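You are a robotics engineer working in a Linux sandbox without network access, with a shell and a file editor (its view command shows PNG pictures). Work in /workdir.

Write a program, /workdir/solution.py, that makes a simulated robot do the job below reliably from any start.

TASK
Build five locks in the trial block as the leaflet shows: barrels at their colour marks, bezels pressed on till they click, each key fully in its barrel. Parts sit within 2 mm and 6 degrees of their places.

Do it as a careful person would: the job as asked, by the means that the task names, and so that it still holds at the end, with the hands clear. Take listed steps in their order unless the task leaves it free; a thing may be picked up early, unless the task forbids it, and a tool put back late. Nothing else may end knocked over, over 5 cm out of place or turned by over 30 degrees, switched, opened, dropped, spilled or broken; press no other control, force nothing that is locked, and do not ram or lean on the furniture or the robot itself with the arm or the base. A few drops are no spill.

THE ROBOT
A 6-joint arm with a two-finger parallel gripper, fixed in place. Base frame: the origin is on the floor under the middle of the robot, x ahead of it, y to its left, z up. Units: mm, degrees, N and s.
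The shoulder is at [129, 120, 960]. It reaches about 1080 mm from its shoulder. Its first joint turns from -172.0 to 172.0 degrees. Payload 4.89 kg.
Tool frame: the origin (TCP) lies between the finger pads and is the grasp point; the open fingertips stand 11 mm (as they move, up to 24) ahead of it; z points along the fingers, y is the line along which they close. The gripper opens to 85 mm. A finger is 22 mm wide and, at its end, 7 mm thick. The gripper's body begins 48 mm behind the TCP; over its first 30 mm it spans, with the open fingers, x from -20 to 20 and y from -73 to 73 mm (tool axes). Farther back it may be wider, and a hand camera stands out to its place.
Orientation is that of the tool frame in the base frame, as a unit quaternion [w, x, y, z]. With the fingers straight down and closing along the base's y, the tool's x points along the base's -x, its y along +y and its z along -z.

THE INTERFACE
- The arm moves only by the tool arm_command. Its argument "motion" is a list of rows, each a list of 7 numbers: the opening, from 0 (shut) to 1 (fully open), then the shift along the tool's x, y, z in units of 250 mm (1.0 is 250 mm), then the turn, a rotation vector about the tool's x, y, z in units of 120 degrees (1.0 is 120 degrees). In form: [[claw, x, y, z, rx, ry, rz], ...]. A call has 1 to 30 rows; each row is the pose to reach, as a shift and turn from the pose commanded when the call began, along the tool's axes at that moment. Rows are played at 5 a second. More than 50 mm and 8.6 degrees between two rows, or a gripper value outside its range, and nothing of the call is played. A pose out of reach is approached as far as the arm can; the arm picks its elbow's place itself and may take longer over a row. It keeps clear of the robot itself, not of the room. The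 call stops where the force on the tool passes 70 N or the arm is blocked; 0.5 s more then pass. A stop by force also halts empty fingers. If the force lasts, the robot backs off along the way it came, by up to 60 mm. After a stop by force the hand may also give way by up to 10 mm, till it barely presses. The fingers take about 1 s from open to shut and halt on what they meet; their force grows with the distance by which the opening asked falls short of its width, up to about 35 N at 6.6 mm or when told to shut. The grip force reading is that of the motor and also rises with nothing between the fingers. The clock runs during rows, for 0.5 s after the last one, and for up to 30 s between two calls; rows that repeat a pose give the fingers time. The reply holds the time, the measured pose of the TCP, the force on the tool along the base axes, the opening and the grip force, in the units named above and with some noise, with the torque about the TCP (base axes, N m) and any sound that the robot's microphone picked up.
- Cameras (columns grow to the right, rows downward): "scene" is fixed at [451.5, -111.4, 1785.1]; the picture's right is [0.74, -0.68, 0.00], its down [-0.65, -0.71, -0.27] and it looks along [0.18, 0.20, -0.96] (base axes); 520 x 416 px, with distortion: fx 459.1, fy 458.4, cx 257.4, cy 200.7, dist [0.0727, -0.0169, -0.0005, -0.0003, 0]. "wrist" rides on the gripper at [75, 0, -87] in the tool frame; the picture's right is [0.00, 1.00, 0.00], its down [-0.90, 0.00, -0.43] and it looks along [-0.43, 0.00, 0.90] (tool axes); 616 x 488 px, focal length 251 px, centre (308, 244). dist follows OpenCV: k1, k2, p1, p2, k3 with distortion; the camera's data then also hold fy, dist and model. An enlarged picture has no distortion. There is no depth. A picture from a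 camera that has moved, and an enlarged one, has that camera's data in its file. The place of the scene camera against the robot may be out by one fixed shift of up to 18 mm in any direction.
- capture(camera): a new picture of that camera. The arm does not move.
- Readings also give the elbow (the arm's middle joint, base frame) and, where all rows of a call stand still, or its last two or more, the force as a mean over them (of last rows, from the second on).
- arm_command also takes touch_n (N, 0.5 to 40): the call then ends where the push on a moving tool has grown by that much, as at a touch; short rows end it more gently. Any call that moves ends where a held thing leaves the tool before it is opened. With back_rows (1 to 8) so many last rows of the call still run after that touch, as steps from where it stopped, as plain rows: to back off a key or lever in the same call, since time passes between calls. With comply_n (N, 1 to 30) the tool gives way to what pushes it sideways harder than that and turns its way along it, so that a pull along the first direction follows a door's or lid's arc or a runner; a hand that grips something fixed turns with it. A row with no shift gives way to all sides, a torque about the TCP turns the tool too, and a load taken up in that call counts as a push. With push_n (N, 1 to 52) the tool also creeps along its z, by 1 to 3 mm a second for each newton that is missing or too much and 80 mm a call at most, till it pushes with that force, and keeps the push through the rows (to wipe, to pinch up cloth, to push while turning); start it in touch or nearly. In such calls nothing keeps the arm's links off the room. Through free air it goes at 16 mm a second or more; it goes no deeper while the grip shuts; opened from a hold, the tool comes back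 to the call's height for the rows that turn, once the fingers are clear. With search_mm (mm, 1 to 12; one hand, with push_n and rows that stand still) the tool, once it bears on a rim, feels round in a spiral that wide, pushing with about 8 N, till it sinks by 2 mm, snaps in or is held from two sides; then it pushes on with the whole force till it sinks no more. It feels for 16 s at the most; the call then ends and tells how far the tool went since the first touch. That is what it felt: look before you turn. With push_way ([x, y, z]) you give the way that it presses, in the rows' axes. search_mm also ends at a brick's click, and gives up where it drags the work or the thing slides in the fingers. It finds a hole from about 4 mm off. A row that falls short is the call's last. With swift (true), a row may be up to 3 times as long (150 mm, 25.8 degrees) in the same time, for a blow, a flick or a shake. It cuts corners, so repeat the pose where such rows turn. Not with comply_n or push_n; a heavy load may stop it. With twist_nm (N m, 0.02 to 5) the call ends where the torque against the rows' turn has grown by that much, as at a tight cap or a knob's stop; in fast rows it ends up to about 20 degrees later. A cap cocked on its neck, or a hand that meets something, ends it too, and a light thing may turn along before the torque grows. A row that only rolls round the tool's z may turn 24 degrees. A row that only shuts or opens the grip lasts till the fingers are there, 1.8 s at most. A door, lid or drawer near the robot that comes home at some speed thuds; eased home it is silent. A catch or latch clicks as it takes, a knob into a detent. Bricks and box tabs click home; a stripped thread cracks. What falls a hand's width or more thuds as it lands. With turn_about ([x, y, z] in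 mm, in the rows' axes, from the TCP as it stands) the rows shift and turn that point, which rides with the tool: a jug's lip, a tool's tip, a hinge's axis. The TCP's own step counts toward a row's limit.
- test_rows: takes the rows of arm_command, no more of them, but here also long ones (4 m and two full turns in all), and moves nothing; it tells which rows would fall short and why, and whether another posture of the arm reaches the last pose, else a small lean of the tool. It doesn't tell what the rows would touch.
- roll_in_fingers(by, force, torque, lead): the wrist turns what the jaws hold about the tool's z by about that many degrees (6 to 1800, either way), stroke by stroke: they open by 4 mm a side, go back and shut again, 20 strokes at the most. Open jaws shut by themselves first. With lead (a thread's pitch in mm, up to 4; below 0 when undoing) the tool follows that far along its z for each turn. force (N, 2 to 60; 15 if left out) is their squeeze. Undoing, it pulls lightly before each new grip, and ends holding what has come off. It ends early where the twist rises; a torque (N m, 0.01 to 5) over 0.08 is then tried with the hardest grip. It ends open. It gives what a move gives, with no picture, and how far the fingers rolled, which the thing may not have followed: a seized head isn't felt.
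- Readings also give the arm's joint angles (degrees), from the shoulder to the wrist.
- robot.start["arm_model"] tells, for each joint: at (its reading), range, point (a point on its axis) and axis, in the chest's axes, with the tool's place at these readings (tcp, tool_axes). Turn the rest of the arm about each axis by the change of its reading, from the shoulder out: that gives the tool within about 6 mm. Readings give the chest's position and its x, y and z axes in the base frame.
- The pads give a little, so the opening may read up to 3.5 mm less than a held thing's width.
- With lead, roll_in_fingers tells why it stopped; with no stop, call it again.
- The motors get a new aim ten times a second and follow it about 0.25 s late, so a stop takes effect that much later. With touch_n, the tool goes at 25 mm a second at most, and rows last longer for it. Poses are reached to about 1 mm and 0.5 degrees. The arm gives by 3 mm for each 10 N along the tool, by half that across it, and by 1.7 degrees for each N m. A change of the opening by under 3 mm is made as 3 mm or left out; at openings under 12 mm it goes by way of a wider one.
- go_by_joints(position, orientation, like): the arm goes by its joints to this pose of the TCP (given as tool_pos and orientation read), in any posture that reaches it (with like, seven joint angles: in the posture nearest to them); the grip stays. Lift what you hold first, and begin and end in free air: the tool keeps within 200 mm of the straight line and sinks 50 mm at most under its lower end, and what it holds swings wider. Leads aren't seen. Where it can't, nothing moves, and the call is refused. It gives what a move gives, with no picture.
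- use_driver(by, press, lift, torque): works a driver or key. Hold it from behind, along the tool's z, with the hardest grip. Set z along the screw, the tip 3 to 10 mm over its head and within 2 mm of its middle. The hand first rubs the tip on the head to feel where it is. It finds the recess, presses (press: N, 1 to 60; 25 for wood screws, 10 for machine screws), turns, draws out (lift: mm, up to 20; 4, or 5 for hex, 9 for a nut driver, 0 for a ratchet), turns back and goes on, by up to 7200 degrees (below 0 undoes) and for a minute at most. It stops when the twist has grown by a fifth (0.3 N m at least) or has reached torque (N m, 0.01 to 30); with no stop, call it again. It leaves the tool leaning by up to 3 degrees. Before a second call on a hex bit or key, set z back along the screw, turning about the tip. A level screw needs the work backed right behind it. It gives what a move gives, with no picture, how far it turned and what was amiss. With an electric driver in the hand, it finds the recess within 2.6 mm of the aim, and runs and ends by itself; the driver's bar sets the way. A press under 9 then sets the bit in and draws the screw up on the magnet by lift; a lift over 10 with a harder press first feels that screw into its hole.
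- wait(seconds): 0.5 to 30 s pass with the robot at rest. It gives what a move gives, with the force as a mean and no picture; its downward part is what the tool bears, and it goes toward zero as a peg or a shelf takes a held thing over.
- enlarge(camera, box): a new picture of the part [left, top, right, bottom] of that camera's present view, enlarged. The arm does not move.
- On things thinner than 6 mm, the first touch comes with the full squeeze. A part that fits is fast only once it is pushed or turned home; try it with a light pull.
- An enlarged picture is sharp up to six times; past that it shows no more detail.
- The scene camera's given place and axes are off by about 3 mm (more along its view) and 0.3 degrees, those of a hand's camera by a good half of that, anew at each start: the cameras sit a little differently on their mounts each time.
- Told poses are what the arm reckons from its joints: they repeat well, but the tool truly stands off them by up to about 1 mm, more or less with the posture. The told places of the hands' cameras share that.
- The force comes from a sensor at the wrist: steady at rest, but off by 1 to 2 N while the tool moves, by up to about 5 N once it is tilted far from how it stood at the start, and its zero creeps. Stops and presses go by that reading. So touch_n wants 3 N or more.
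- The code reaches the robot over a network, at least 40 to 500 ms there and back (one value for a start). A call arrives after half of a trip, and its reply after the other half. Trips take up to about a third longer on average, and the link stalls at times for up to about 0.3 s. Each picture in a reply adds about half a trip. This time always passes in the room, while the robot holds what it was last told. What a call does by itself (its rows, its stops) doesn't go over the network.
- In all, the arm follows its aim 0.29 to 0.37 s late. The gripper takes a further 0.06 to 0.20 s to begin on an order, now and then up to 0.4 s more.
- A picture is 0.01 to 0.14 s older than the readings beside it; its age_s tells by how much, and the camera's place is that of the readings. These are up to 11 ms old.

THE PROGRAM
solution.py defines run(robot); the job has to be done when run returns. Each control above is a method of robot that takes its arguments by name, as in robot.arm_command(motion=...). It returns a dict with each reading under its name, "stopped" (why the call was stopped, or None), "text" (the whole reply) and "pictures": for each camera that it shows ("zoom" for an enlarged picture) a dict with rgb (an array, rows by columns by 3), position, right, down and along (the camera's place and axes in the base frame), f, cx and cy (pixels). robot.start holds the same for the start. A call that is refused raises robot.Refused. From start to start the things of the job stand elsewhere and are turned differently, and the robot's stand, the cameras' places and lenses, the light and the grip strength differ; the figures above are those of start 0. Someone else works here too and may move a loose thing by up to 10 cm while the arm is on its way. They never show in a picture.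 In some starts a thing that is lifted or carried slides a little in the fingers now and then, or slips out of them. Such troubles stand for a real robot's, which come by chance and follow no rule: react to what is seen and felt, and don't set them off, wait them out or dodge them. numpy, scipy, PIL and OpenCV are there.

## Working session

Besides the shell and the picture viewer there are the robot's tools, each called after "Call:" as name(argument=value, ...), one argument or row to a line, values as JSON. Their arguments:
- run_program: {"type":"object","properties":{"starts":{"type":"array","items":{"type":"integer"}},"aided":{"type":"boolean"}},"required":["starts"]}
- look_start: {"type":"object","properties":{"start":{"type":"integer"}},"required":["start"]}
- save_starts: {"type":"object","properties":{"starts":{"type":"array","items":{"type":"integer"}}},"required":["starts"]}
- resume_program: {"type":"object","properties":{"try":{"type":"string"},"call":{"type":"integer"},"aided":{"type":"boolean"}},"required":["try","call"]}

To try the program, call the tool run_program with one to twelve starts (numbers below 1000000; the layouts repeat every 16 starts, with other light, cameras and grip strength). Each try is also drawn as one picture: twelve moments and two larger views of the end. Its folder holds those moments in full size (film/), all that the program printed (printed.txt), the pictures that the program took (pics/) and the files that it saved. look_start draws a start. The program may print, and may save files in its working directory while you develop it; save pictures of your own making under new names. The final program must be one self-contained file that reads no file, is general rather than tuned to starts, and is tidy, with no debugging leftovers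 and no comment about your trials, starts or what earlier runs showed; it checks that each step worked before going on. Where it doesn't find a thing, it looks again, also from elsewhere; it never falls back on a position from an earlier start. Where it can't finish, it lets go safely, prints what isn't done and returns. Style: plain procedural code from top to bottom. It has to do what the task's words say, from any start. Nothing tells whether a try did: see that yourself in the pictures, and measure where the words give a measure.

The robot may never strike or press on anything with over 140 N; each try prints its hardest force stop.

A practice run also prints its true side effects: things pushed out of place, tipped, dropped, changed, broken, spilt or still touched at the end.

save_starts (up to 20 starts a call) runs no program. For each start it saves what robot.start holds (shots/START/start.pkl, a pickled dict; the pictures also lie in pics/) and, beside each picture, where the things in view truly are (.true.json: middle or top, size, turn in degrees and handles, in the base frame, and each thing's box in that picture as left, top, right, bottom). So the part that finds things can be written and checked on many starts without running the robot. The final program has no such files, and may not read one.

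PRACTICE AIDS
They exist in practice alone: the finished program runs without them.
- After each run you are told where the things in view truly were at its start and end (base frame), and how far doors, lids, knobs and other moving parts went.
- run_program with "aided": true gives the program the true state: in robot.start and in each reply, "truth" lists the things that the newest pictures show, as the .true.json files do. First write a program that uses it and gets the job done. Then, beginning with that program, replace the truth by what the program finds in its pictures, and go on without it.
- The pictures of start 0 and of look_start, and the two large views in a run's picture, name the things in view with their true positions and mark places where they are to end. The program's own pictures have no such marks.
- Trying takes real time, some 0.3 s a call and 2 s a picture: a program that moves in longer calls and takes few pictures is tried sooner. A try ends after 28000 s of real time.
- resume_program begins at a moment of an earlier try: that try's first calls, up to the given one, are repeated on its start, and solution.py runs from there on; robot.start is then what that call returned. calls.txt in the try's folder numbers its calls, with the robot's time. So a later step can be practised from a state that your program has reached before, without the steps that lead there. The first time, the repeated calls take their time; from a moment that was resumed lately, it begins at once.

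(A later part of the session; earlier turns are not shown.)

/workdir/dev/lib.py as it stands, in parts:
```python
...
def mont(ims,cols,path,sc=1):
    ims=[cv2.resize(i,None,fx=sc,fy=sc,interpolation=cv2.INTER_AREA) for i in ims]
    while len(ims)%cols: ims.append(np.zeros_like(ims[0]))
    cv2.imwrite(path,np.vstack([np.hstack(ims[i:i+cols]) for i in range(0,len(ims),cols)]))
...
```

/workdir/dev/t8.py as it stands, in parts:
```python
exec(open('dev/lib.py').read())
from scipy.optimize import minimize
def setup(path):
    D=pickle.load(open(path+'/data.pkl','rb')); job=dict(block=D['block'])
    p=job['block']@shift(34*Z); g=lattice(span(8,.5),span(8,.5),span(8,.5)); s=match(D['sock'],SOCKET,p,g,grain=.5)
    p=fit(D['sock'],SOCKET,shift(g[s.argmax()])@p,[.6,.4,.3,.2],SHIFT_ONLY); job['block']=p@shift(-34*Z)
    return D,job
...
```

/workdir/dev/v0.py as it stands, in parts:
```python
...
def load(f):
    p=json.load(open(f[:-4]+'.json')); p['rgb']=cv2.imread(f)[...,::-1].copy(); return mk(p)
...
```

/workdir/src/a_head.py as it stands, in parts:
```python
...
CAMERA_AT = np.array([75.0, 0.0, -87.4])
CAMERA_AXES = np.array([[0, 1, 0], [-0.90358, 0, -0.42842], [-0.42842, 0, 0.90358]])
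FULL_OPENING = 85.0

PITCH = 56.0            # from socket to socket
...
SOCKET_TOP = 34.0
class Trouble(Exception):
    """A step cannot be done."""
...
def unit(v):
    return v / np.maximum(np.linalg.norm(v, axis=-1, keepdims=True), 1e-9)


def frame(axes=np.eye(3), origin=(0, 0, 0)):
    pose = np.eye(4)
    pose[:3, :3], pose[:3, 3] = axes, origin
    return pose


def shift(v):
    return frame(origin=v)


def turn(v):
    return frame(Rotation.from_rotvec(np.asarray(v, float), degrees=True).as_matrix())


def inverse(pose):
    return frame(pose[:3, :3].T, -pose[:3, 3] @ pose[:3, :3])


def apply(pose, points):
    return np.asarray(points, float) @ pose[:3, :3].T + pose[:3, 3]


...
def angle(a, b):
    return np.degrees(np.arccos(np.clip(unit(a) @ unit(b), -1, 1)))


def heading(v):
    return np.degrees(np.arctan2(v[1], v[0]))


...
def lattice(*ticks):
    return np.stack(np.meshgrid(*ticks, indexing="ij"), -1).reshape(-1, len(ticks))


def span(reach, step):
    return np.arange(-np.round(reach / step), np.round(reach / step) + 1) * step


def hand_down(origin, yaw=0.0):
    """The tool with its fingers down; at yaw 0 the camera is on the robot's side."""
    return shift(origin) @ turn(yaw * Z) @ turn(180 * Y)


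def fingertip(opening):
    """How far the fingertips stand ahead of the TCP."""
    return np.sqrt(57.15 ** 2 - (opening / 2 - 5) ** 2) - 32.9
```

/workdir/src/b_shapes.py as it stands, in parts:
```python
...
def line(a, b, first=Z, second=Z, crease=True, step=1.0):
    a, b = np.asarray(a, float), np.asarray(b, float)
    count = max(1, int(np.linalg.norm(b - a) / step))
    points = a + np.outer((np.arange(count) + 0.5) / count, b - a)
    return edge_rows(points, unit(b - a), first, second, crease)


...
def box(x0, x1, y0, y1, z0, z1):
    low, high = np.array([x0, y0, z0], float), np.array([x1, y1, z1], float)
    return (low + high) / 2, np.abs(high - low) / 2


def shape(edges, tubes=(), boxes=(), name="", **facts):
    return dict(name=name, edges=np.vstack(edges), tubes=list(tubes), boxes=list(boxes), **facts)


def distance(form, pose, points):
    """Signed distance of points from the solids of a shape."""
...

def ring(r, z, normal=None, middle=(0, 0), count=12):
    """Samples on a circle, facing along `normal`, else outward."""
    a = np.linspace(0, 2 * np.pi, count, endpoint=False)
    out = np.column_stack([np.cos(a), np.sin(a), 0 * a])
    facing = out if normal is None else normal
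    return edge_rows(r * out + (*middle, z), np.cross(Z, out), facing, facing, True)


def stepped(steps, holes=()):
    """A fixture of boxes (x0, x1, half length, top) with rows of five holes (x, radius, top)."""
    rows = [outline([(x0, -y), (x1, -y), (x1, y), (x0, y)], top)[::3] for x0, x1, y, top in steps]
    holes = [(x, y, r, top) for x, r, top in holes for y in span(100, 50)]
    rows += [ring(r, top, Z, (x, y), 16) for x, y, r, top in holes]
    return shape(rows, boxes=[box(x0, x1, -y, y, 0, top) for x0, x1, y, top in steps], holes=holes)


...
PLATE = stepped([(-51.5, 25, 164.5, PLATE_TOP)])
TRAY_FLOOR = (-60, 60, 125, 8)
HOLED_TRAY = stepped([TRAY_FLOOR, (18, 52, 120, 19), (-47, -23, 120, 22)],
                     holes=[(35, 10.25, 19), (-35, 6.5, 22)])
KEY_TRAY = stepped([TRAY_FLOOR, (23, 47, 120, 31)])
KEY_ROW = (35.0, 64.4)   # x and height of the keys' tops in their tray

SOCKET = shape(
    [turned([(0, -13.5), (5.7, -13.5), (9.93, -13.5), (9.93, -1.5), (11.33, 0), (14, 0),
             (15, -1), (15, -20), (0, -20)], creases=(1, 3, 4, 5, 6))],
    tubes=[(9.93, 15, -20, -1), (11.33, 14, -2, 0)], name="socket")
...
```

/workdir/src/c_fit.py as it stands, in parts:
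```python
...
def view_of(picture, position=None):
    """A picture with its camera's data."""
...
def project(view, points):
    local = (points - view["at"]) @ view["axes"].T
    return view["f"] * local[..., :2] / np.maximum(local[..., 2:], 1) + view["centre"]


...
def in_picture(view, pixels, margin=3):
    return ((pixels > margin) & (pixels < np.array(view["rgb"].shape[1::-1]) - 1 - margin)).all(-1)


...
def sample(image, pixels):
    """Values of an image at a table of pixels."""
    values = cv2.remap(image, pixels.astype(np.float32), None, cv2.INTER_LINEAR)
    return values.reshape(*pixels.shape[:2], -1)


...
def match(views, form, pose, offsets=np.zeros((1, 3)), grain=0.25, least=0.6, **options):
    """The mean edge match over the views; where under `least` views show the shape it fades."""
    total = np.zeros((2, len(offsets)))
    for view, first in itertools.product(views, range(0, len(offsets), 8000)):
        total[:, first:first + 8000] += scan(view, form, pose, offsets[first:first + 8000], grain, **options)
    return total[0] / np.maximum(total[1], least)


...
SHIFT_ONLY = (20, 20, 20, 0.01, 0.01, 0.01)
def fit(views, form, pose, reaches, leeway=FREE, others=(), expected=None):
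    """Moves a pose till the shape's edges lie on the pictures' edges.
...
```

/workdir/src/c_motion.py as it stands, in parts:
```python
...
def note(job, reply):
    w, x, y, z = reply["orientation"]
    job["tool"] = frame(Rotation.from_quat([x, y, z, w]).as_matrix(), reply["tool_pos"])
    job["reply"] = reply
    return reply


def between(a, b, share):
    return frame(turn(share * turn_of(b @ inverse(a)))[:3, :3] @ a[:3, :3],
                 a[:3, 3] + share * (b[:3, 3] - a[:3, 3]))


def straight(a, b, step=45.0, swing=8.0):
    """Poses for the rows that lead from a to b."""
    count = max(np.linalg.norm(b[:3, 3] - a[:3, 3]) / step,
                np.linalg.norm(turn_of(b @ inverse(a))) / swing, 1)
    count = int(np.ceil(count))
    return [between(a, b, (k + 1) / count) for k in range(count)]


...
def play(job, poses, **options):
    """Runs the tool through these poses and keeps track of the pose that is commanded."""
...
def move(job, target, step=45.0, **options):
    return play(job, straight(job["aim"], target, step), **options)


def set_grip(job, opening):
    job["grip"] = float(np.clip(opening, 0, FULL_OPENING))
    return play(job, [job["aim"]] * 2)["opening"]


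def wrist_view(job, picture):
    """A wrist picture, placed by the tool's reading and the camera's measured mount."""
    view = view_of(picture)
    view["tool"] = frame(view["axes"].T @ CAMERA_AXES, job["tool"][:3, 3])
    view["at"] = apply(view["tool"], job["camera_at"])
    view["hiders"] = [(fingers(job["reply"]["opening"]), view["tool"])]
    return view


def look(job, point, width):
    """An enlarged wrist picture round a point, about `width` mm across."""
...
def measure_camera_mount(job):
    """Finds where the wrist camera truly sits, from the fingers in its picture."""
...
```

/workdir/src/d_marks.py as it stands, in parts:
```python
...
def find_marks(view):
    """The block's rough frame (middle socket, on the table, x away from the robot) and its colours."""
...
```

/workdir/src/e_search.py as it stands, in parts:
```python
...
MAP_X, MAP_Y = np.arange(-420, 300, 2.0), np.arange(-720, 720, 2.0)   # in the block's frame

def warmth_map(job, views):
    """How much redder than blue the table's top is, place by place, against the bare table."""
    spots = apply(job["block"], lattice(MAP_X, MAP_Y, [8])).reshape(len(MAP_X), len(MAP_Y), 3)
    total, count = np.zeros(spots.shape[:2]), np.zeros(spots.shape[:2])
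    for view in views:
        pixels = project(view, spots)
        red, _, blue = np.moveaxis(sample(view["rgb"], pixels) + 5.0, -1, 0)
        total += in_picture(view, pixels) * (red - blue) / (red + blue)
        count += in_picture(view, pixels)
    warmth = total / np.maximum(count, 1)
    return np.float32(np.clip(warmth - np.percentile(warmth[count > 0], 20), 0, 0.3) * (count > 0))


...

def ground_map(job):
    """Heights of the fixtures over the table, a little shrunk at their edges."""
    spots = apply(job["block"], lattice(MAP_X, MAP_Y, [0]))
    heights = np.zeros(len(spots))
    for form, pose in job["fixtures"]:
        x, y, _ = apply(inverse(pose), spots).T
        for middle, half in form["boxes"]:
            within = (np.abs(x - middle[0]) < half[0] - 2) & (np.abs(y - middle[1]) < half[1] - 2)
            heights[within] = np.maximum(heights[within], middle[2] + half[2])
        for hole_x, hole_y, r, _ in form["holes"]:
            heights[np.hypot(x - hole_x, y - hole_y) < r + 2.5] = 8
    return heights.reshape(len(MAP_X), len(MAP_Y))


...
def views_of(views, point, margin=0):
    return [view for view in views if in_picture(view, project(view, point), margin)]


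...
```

```bash
cd /workdir
python - <<'E'
s=open('src/b_shapes.py').read()
s=s.replace('''KEY_ROW = (35.0, 64.4)   # x and height of the keys' tops in their tray
''','''KEY_ROW = (35.0, 64.4)   # x and height of the keys' tops in their tray
LEAFLET = shape([line((0, -225, z), (0, 225, z), step=20) for z in span(160, 20) + 160],
                boxes=[box(0, 150, -225, 225, 0, 320)])
LEAFLET_LEAN = turn(24 * Y)
''')
s=s.replace('''def ring(r, z,''','''def hand_points(opening):
    """Points on the outside of the fingers, the gripper's body and its camera, in the tool frame."""
    tip, pad = fingertip(opening), opening / 2
    levels = [(tip - k, 11, pad + 6.6) for k in (0, 3, 6)]
    levels += [(tip - k, 11, pad + 13) for k in range(9, 36, 4)]
    levels += [(tip - 38, 14, pad + 20), (tip - 46, 14, pad + 28), (tip - 54, 20, pad + 36)]
    levels += [(z, 20, 64 + opening / 9) for z in (-42, -52, -65, -78)]
    points = []
    for z, x, y in levels:
        half = lattice(np.linspace(-x, x, 7), np.linspace(pad if z > -45 else 5, y, 4), [z])
        points += [half, half * (1, -1, 1)]
    points += [ring(45, z, count=16)[:, :3] for z in range(-80, -200, -20)]
    points.append(CAMERA_AT + lattice(span(24, 12), span(24, 12), (-40, -20, 0, 12)))
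    return np.vstack(points)


def ring(r, z,''')
open('src/b_shapes.py','w').write(s)

s=open('src/c_motion.py').read()
a=s.index('def wrist_view')
s=s[:a]+'''def posture(job, tool):
    """For a pose of the tool: how far the arm is stretched, its last joint's angle, its wrist's joints."""
    wrist = apply(tool, (0, 0, -WRIST_TO_TCP))
    out = wrist - job["base"]
    bearing = heading(out) - np.degrees(np.arcsin(WRIST_ASIDE / max(np.hypot(*out[:2]), WRIST_ASIDE)))
    across = turn(bearing * Z)[:3, 1]
    link = unit(np.cross(tool[:3, 2], across))
    first = wrist - WRIST_LINK * link - WRIST_ASIDE * across
    roll = np.degrees(np.arctan2(link @ tool[:3, 1], -link @ tool[:3, 0]))
    return np.linalg.norm(first - job["base"]) / ARM_LENGTH, roll, np.array([wrist, wrist - WRIST_LINK * link, first])


def things(job, but=()):
    """All that is known to stand on the table, as (shape, pose)."""
    parts = [(p["form"], p["pose"]) for p in job["parts"] if not any(p is other for other in but)]
    return [job["leaflet"], *job["fixtures"], *((SOCKET, pose) for pose in job["sockets"]), *parts]


def gap(job, points, obstacles, enough=10.0):
    """The least distance of some points from the table and the obstacles, up to `enough`."""
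    least = min(enough, points[:, 2].min() - job["block"][2, 3])
    for form, pose in obstacles:
        near = points[np.abs(points - pose[:3, 3]).max(1) < 60 + enough] if form["name"] else points
        if len(near):
            least = min(least, distance(form, pose, near).min())
    return least


def arm_fits(job, tool, obstacles):
    stretch, roll, joints = posture(job, tool)
    return 0.4 < stretch < 0.98 and abs(roll) < 165 and gap(job, joints, obstacles, 70) > 62


def raised(job, tool):
    """The tool straight above this pose, high enough to pass over everything on the table."""
    lowest = min(apply(tool, hand_points(job["grip"]))[:, 2].min(), tool[2, 3] - 24)
    return shift(max(job["block"][2, 3] + CLEAR_HEIGHT - lowest, 0) * Z) @ tool


def swept(job, a, b):
    """Poses for the rows from a to b, such that the last joint turns evenly, within its range."""
    swing = np.cross(a[:3, 2], b[:3, 2])
    swing = unit(swing) * angle(a[:3, 2], b[:3, 2])
    rolls = posture(job, a)[1], posture(job, b)[1]
    for count in itertools.count(1):
        poses = [a]
        for share in np.arange(1, count + 1) / count:
            pose = frame(turn(share * swing)[:3, :3] @ a[:3, :3], between(a, b, share)[:3, 3])
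            poses.append(pose @ turn((np.interp(share, (0, 1), rolls) - posture(job, pose)[1]) * Z))
        if all(len(straight(p, q)) == 1 for p, q in zip(poses, poses[1:])):
            return poses[1:]


def travel(job, target):
    """Goes up, across (round the leaflet, if need be) and down to the target."""
    start, end = raised(job, job["aim"]), raised(job, target)
    path = swept(job, start, end)
    if min(gap(job, apply(pose, hand_points(job["grip"])), [job["leaflet"]], 20) for pose in path) < 8:
        ahead = job["block"][:3, 0]
        fronts = [shift(-max((p[:3, 3] - job["block"][:3, 3]) @ ahead + 60, 0) * ahead) @ p for p in (start, end)]
        path = straight(start, fronts[0]) + swept(job, *fronts) + straight(fronts[1], end)
    reply = play(job, straight(job["aim"], start) + path + straight(end, target))
    if reply["stopped"]:
        raise Trouble("the arm was stopped on its way: " + str(reply["stopped"]))


def viewpoint(job, point, away, yaw=0.0, least_lean=0):
    """A pose of the tool from which the camera sees the point, as steeply as the arm and the room allow."""
    outward = unit((point - job["base"]) * (1, 1, 0))
    upright = hand_down((0, 0, 0), yaw) @ shift(-CAMERA_AT - away * SIGHT)
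    for lean, way in itertools.product(range(least_lean, 60, 5), (job["block"][:3, 0], outward)):
        tool = shift(point) @ turn(lean * np.cross(way, Z)) @ upright
        obstacles = things(job)
        if (arm_fits(job, raised(job, tool), obstacles)
                and gap(job, apply(tool, hand_points(job["grip"])), obstacles, 30) > 25):
            return tool
    return None


'''+s[a:]
open('src/c_motion.py','w').write(s)

s=open('src/a_head.py').read()
s=s.replace('''FULL_OPENING = 85.0
''','''SIGHT = np.array([-0.14, 0.0, 0.99])    # a line of sight that passes the fingers, in the tool frame
FULL_OPENING = 85.0
ARM_LENGTH, WRIST_ASIDE, WRIST_LINK, WRIST_TO_TCP = 817.0, 133.0, 100.0, 242.0
CLEAR_HEIGHT = 135.0    # of the fingertips over the table, on the way
''')
open('src/a_head.py','w').write(s)

s=open('src/e_search.py').read()
a=s.index('def warmth_map'); b=s.index('def ground_map')
s=s[:a]+'''def top_view(job, views, height, images):
    """The mean of the views' images, place by place, on a level over the table."""
    spots = apply(job["block"], lattice(MAP_X, MAP_Y, [height])).reshape(len(MAP_X), len(MAP_Y), 3)
    total, count = np.zeros(spots.shape[:2]), np.zeros(spots.shape[:2])
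    for view, image in zip(views, images):
        pixels = project(view, spots)
        total += in_picture(view, pixels) * sample(np.float32(image), pixels)[..., 0]
        count += in_picture(view, pixels)
    return np.where(count > 0, total / np.maximum(count, 1), np.nan)


def best_patches(job, levels, inner, outer, yaws, count):
    """Poses at which a box on the map stands out most from its rim, as (contrast, pose)."""
    spots, contrasts, best = lattice(span(300, 2), span(300, 2), [0]), [], []
    for yaw in yaws:
        within, near = ((np.abs(spots @ turn(yaw * Z)[:3, :3] - middle) <= half).all(1) for middle, half in (inner, outer))
        kernel = within / within.sum() - (near & ~within) / (near & ~within).sum()
        contrasts.append(cv2.filter2D(np.float32(np.nan_to_num(levels)), -1, np.float32(kernel).reshape(301, 301),
                                      borderType=cv2.BORDER_CONSTANT))
    contrasts = np.array(contrasts)
    for _ in range(count):
        k, i, j = np.unravel_index(contrasts.argmax(), contrasts.shape)
        best.append((contrasts.max(), job["block"] @ shift((MAP_X[i], MAP_Y[j], 0)) @ turn(yaws[k] * Z)))
        contrasts[:, max(i - 50, 0):i + 50, max(j - 50, 0):j + 50] = 0
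    return best


def find_leaflet(job, view):
    """The leaflet's pose, from its light lower edge behind the block."""
    light = top_view(job, [view], 0, [np.log(view["rgb"][..., 0] + 20.0)])
    light[MAP_X < 28] = np.nan
    light = np.clip(light - np.nanmedian(light[MAP_X < 150]), 0, 0.6)
    contrast, pose = best_patches(job, light, box(0, 40, -215, 215, -1, 1), box(-16, 40, -245, 245, -1, 1),
                                  span(45, 3), 1)[0]
    return pose @ shift(-4 * X) @ LEAFLET_LEAN if contrast > 0.08 else None


def find_trays(job, views):
    """The two wooden trays, as (shape, pose)."""
    warmth = top_view(job, views, 8, [np.log((v["rgb"][..., 0] + 5.0) / (v["rgb"][..., 2] + 5.0)) for v in views])
    warmth = np.clip(warmth - np.nanpercentile(warmth, 20), 0, 0.6)
    trays = []
    for _, rough in best_patches(job, warmth, box(-60, 60, -125, 125, -1, 1), box(-74, 74, -139, 139, -1, 1),
                                 span(90, 3), 2):
        near = views_of(views, rough[:3, 3], margin=-150)
        rough = fit(near, stepped([TRAY_FLOOR]), rough, (6, 5, 4, 3, 2, 1.5), (20, 20, 0.3, 0.01, 0.01, 9))
        options = [(form, rough @ turn(yaw * Z)) for form in (HOLED_TRAY, KEY_TRAY) for yaw in (0, 180)]
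        scores = [match(near, form, pose, grain=0.7)[0] * len(form["edges"]) ** 0.5 for form, pose in options]
        form, pose = options[int(np.argmax(scores))]
        if match(near, form, pose, grain=0.7)[0] > 0.3:
            trays.append((form, pose))
    return trays


'''+s[b:]
open('src/e_search.py','w').write(s)
E
cat > src/f_setup.py <<'E'


# ---------------------------------------------------------------- getting to know the table

def begin(robot):
    """The state of the job: the robot, and what is known of the table."""
    start = robot.start
    job = dict(robot=robot, grip=FULL_OPENING, camera_at=CAMERA_AT, fixtures=[], sockets=[], parts=[],
               base=np.add(start["chest position"], start["arm_model"]["point"][0]))
    note(job, start)
    job["aim"] = job["tool"]
    return job


def whole_view(job):
    return wrist_view(job, job["robot"].capture(camera="wrist")["pictures"]["wrist"])


def find_block(job):
    """Finds the block roughly, and the leaflet behind it."""
    found = find_marks(view_of(job["robot"].start["pictures"]["scene"]))
    for side in (0, -250, 250):
        if found is None:
            move(job, hand_down(job["base"] + (520, side, 150)))
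            scene = job["robot"].capture(camera="scene")["pictures"]["scene"]
            found = find_marks(whole_view(job)) or find_marks(view_of(scene))
    if found is None:
        raise Trouble("the block is not seen")
    job["block"] = found[0]
    job["leaflet"] = LEAFLET, job["block"] @ shift(40 * X) @ LEAFLET_LEAN
    for away, lean in ((380, 10), (340, 20), (420, 15)):
        travel(job, viewpoint(job, job["block"][:3, 3], away, least_lean=lean))
        view = whole_view(job)
        found = find_marks(view)
        if found is not None:
            break
    else:
        raise Trouble("the colour marks are not seen from close by")
    job["block"], job["colours"] = found
    leaflet = find_leaflet(job, view)
    job["leaflet"] = LEAFLET, job["block"] @ shift(40 * X) @ LEAFLET_LEAN if leaflet is None else leaflet
    job["high"] = view


def measure_block(job):
    """Fits the sockets at both ends of the block, each from two sides."""
    ends = []
    for y in (-2 * PITCH, 2 * PITCH):
        pose, views = job["block"] @ shift((0, y, SOCKET_TOP)), []
        for yaw, lean in ((0, 0), (0, 25)):
            travel(job, viewpoint(job, pose[:3, 3], 175, yaw, lean))
            views.append(look(job, pose[:3, 3], 75))
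        offsets = lattice(span(12, 1), span(12, 1), span(12, 1))
        pose = shift(offsets[match(views, SOCKET, pose, offsets, grain=0.7, most=200).argmax()]) @ pose
        pose = fit(views, SOCKET, pose, (1, 0.6, 0.4, 0.3, 0.2), SHIFT_ONLY)
        if match(views, SOCKET, pose)[0] < 0.35:
            raise Trouble("the sockets are not where the marks show them")
        ends.append(pose[:3, 3])
        job.setdefault("sock", []).extend(views)
    job["block"] = shift(np.mean(ends, axis=0) - SOCKET_TOP * Z) @ turn((heading(ends[1] - ends[0]) - 90) * Z)
    job["sockets"] = [job["block"] @ shift((0, y, SOCKET_TOP)) for y in span(2 * PITCH, PITCH)]
    job["fixtures"] = [(PLATE, job["block"])]


def survey_views(job, rows, columns):
    """Pictures of the table, on a grid of places in the block's frame."""
    views = []
    for k, x in enumerate(rows):
        for y in columns[::(-1) ** k]:
            point = apply(job["block"], (x, y, 0))
            tool = viewpoint(job, point, 275)
            if tool is not None and distance(*job["leaflet"], point + 30 * Z) > 0:
                travel(job, tool)
                views.append(look(job, point, 320))
    return views
E
cat > dev/main_data.py <<'E'

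import pickle
def run(robot):
    np.set_printoptions(precision=2,suppress=True,linewidth=170)
    job=begin(robot); find_block(job); measure_camera_mount(job); set_grip(job,85); measure_block(job)
    print('cam',job['camera_at']-CAMERA_AT,job['block'][:3,3],heading(job['block'][:3,0]),job['colours'])
    print('leaflet',apply(inverse(job['block']),job['leaflet'][1][:3,3]),heading(job['leaflet'][1][:3,1])-90)
    job['survey']=survey_views(job,(-200,-55,90),span(450,150))
    print(len(job['survey']),posture(job,job['tool'])[:2],job['reply']['joint angles'])
    for v in [job['high'],*job['sock'],*job['survey']]: v['fields']={}
    pickle.dump({k:v for k,v in job.items() if k not in('robot','reply')},open('data.pkl','wb'))
    if HAND:
        for yaw in (0,90):
            travel(job,hand_down(apply(job['block'],(-220,0,230)),yaw)@turn(-35*Y))
            sv=view_of(robot.start['pictures']['scene']); q=project(sv,apply(job['tool'],(20,0,-70)))
            r=robot.enlarge(camera='scene',box=[float(v) for v in (q[0]-65,q[1]-52,q[0]+65,q[1]+52)])
            pickle.dump((job['tool'],r['pictures']['zoom']),open(f'hand{yaw}.pkl','wb'))
E
cat > dev/t14.py <<'E'
exec(open('dev/lib.py').read())
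for p in ['runs/009_start0']+sorted(glob.glob('runs/010_*')):
    D=pickle.load(open(p+'/data.pkl','rb')); job=dict(block=D['block'],base=np.array([60,0,960.]),grip=85,fixtures=[],sockets=[],parts=[])
    t=time.time(); L=find_leaflet(job,D['high']); job['leaflet']=LEAFLET,L
    print(p,apply(inverse(job['block']),L[:3,3]),heading(L[:3,1])-90,time.time()-t)
    print([ (lambda T: None if T is None else round(angle(T[:3,2],-Z)))(viewpoint(job,apply(job['block'],(x,y,0)),275)) for x in (-200,-55,90) for y in span(450,150)],time.time()-t)
st=pickle.load(open('shots/1/start.pkl','rb')); note(job,st); print(posture(job,job['tool']),st['joint angles'])
a=job['tool']; b=hand_down((800,0,900),100)@turn(30*Y); P=swept(job,a,b); print(len(P),P[-1]-b,[round(posture(job,p)[1]) for p in P])
E
python dev/t14.py
```

```text
runs/009_start0 [234.14  81.04   0.  ] -14.971175537614883 1.6341476440429688
[0, 0, 0, 0, 0, 0, 0, 5, 0, 0, 0, 0, 0, 0, 20, 10, 5, 0, 5, 5, 15] 1.8103721141815186
runs/010_start17 [160.14 -29.04   0.  ] 14.865050290357487 1.4485247135162354
[0, 0, 0, 0, 0, 0, 0, 15, 5, 0, 0, 0, 0, 0, 30, 20, 15, 10, 10, 10, 15] 1.5361278057098389
runs/010_start19 [128.02 -26.42   0.  ] 5.966255445819385 1.2327172756195068
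[0, 0, 0, 0, 0, 0, 0, 10, 0, 0, 0, 0, 0, 0, 25, 15, 10, 5, 0, 5, 10] 1.3075368404388428
runs/010_start25 [158. -22.   0.] 0.2589678365678907 1.0451481342315674
[5, 0, 0, 0, 0, 0, 0, 20, 10, 0, 0, 0, 0, 5, 35, 25, 20, 15, 15, 20, 25] 1.1755378246307373
runs/010_start26 [ 98.09 -12.83   0.  ] 12.34722642809595 1.204993724822998
[0, 0, 0, 0, 0, 0, 0, 10, 5, 0, 0, 0, 0, 10, 30, 20, 15, 15, 15, 20, 30] 1.3218348026275635
runs/010_start29 [ 68.01 -99.79   0.  ] -3.3336669244078223 1.176041603088379
[5, 0, 0, 0, 0, 0, 0, 20, 10, 0, 0, 0, 0, 5, 35, 25, 20, 15, 15, 20, 25] 1.295253038406372
runs/010_start30 [56. 64.  0.] -0.2219187330256318 1.3478405475616455
[5, 0, 0, 0, 0, 0, 0, 20, 10, 5, 0, 0, 0, 5, 40, 30, 20, 15, 15, 15, 20] 1.4752779006958008
(np.float64(0.6255975382902421), np.float64(-72.57020813893915), array([[ 342.5 , -455.8 , 1252.  ],
       [ 312.55, -360.39, 1252.  ],
       [ 185.65, -400.23, 1252.  ]])) [-72.7, 6.6, 0.0, 102.7, 109.4, 90.0, -72.7]
15 [[ 0.  0. -0.  0.]
 [ 0.  0.  0.  0.]
 [-0.  0.  0.  0.]
 [ 0.  0.  0.  0.]] [-75, -77, -79, -81, -83, -85, -87, -89, -91, -93, -95, -97, -99, -101, -103]
```

```bash
cd /workdir && (cat src/*.py dev/main_data.py; echo HAND=True) > solution.py
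```

```text
(no output)
```

Call:
run_program(
  starts=[36],
)

```text
start 36: the program ran to its end; ended at 99 s after 59 calls; force stops 0; side effects: none; picture: runs/011_start36/film.png
truly, at the start (base frame, mm): lock housing middle [561.0, 9.0, 752.0], turned 66.0 degrees; red barrel middle [578.0, -88.0, 756.0], turned 128.0 degrees; lock housing middle [551.0, -210.0, 752.0], turned 153.0 degrees; yellow barrel middle [630.0, 231.0, 756.0], turned 129.0 degrees; lock housing middle [775.0, 72.0, 752.0], turned -110.0 degrees; green barrel middle [664.0, -119.0, 764.0], turned 76.0 degrees; lock housing middle [700.0, 216.0, 752.0], turned -159.0 degrees; blue barrel middle [635.0, 5.0, 764.0], turned -90.0 degrees; lock housing middle [585.0, -132.0, 752.0], turned 18.0 degrees; white barrel middle [692.0, 170.0, 756.0], turned 61.0 degrees; chrome bezel middle [697.0, -165.0, 745.0], turned -165.0 degrees; red trial key middle [699.0, -333.0, 776.0], turned -95.0 degrees; chrome bezel middle [622.0, -302.0, 753.0], turned -122.0 degrees; yellow trial key middle [691.0, -433.0, 776.0], turned -95.0 degrees; chrome bezel middle [562.0, -355.0, 745.0], turned -170.0 degrees; green trial key middle [703.0, -283.0, 776.0], turned -95.0 degrees
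truly, at the end (base frame, mm): lock housing middle [561.0, 9.0, 752.0], turned 66.0 degrees; red barrel middle [578.0, -88.0, 756.0], turned 128.0 degrees; lock housing middle [551.0, -210.0, 752.0], turned 153.0 degrees; yellow barrel middle [630.0, 231.0, 756.0], turned 129.0 degrees; lock housing middle [775.0, 72.0, 752.0], turned -110.0 degrees; green barrel middle [664.0, -119.0, 764.0], turned 76.0 degrees; lock housing middle [700.0, 216.0, 752.0], turned -159.0 degrees; blue barrel middle [635.0, 5.0, 764.0], turned -90.0 degrees; lock housing middle [585.0, -132.0, 752.0], turned 18.0 degrees; white barrel middle [692.0, 170.0, 756.0], turned 61.0 degrees; chrome bezel middle [697.0, -165.0, 745.0], turned -165.0 degrees; red trial key middle [699.0, -333.0, 776.0], turned -95.0 degrees; chrome bezel middle [622.0, -302.0, 753.0], turned -122.0 degrees; yellow trial key middle [691.0, -433.0, 776.0], turned -95.0 degrees; chrome bezel middle [562.0, -355.0, 745.0], turned -170.0 degrees; green trial key middle [703.0, -283.0, 776.0], turned -95.0 degrees
cam [ 0.5  -0.58 -0.66] [ 815.25 -159.36  738.72] 0.04928520031023709 ['white', 'blue', 'green', 'yellow', 'red']
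leaflet [135.66 152.97   0.01] -12.257573796965602
21 (np.float64(0.9436177756769463), np.float64(10.384795464567663)) [10.8, 57.3, 0.0, 38.6, 105.7, 91.7, 10.3]
```

```bash
cd /workdir && cat > dev/t15.py <<'E'
exec(open('dev/lib.py').read())
J=pickle.load(open('runs/011_start36/data.pkl','rb'))
mont([v['rgb'][...,::-1].copy() for v in J['survey'][:7]+J['survey'][7:14][::-1]+J['survey'][14:]+[J['high']]+J['sock']],7,'pics/a.png',0.42)
ims=[]
for yaw in (0,90):
    T,p=pickle.load(open(f'runs/011_start36/hand{yaw}.pkl','rb')); v=view_of(p); im=v['rgb'][...,::-1].copy(); im=np.uint8(255*(im/255.)**0.55)
    for q in project(v,apply(T,hand_points(85))): cv2.circle(im,(int(q[0]),int(q[1])),1,(0,0,255),-1)
    ims.append(im)
mont(ims,2,'pics/b.png',1.4)
for v in J['sock']:
    for s in (J['sockets'][0],J['sockets'][4]):
        if len(views_of([v],s[:3,3])): 
            p=fit([v],SOCKET,s,(.6,.4,.3,.2),(9,9,.01,.01,.01,.01)); q=fit([v],SOCKET,s,(.6,.4,.3,.2),SHIFT_ONLY); print(p[:3,3]-s[:3,3],q[:3,3]-s[:3,3],match([v],SOCKET,q))
E
python dev/t15.py
```

```text
[0.04 0.03 0.  ] [-0.07  0.04  1.15] [0.86]
[-0.27 -0.14  0.  ] [-0.9  -0.14  1.07] [0.85]
[0.04 0.05 0.  ] [-0.04  0.04  1.01] [0.94]
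[ 0.01 -0.08  0.  ] [-0.61 -0.04  1.09] [0.85]
```

View /workdir/pics/a.png

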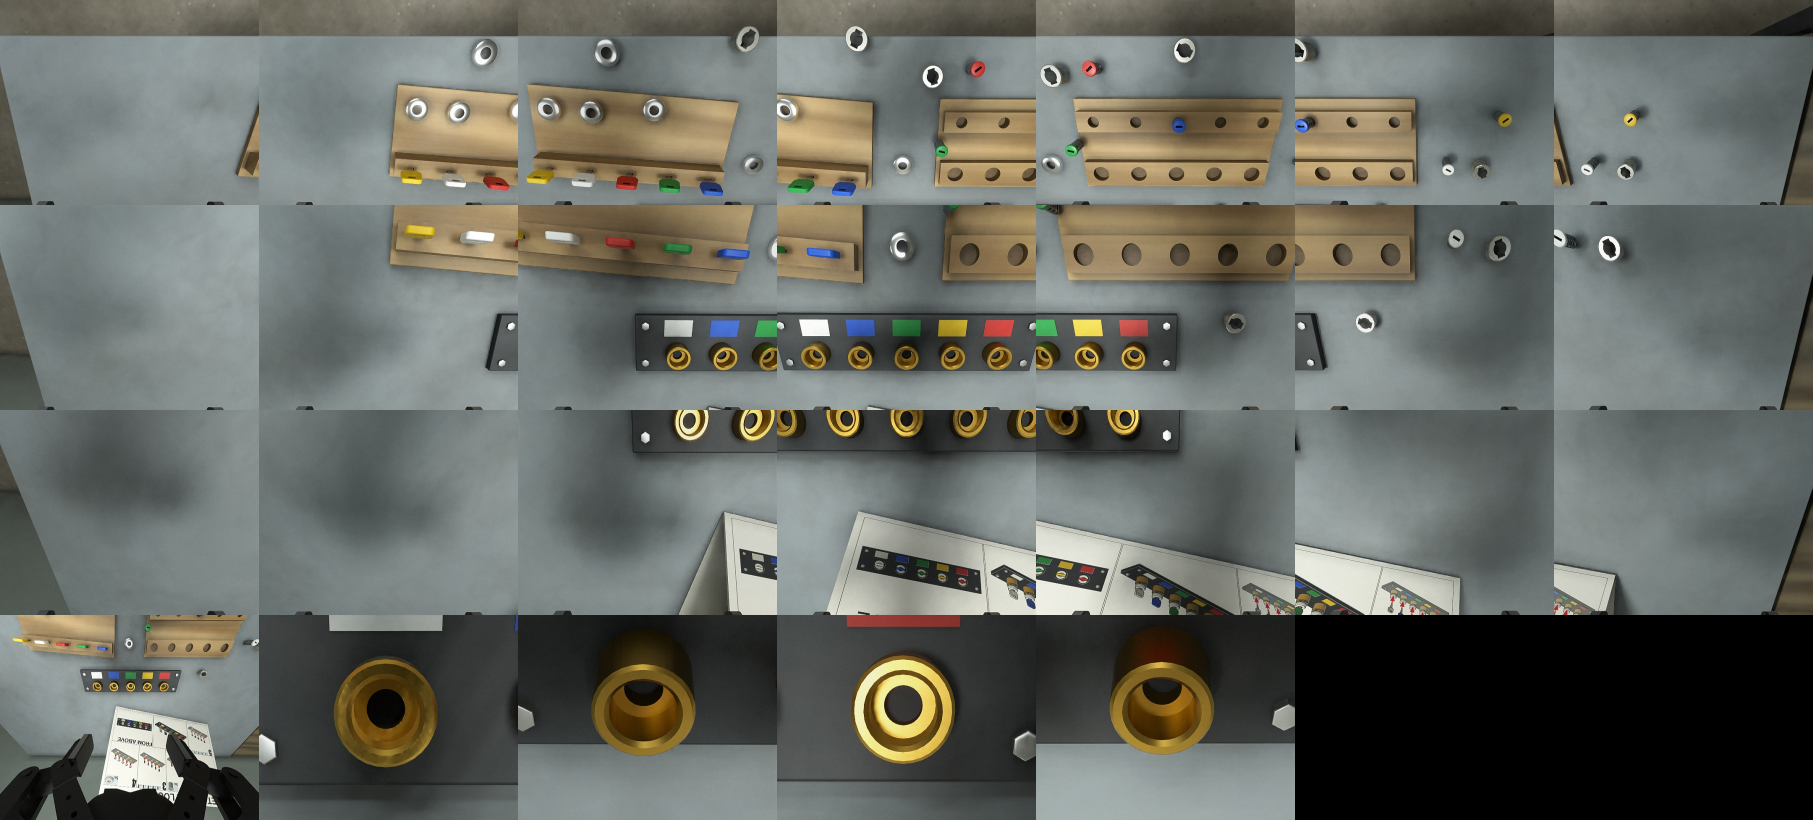

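View /workdir/pics/b.png

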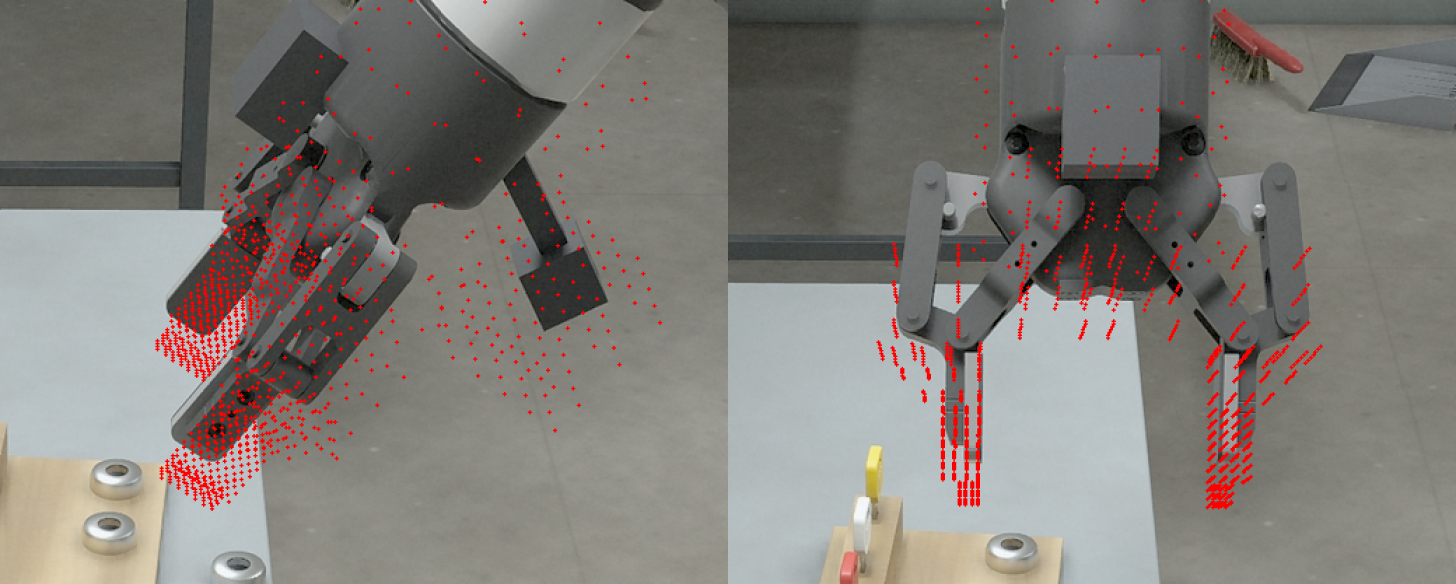

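```bash
cd /workdir && python - <<'E'
s=open('src/b_shapes.py').read()
s=s.replace('''    points.append(CAMERA_AT + lattice(span(24, 12), span(24, 12), (-40, -20, 0, 12)))
''','''    points.append(CAMERA_AT + lattice(span(20, 10), span(20, 10), (-30, -15, 0, 14)))
    points.append(lattice((-85, -70, -55), span(20, 10), (-135, -110, -90, -72)))
''')
s=s.replace('''[(tip - 38, 14, pad + 20), (tip - 46, 14, pad + 28), (tip - 54, 20, pad + 36)]''','''[(tip - 38, 14, pad + 20), (tip - 45, 14, pad + 31), (tip - 54, 20, pad + 36)]''')
open('src/b_shapes.py','w').write(s)
s=open('src/f_setup.py').read()
a=s.index('def measure_block'); b=s.index('    job["block"] = shift(np.mean')
s=s[:a]+'''def measure_block(job):
    """Fits the sockets at both ends of the block."""
    ends = []
    for y in (-2 * PITCH, 2 * PITCH):
        pose = job["block"] @ shift((0, y, SOCKET_TOP))
        travel(job, viewpoint(job, pose[:3, 3], 175))
        views = [look(job, pose[:3, 3], 75)]
        offsets = lattice(span(14, 0.7), span(14, 0.7), span(10, 5))
        pose = shift(offsets[match(views, SOCKET, pose, offsets, grain=0.5, most=200).argmax()]) @ pose
        pose = fit(views, SOCKET, pose, (1, 0.6, 0.4, 0.3, 0.2, 0.2), SHIFT_ONLY)
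        if match(views, SOCKET, pose)[0] < 0.35:
            raise Trouble("the sockets are not where the marks show them")
        ends.append(pose[:3, 3])
        job.setdefault("sock", []).extend(views)
'''+s[b:]
open('src/f_setup.py','w').write(s)
E
(cat src/*.py dev/main_data.py; echo HAND=False) > solution.py
```

```text
(no output)
```

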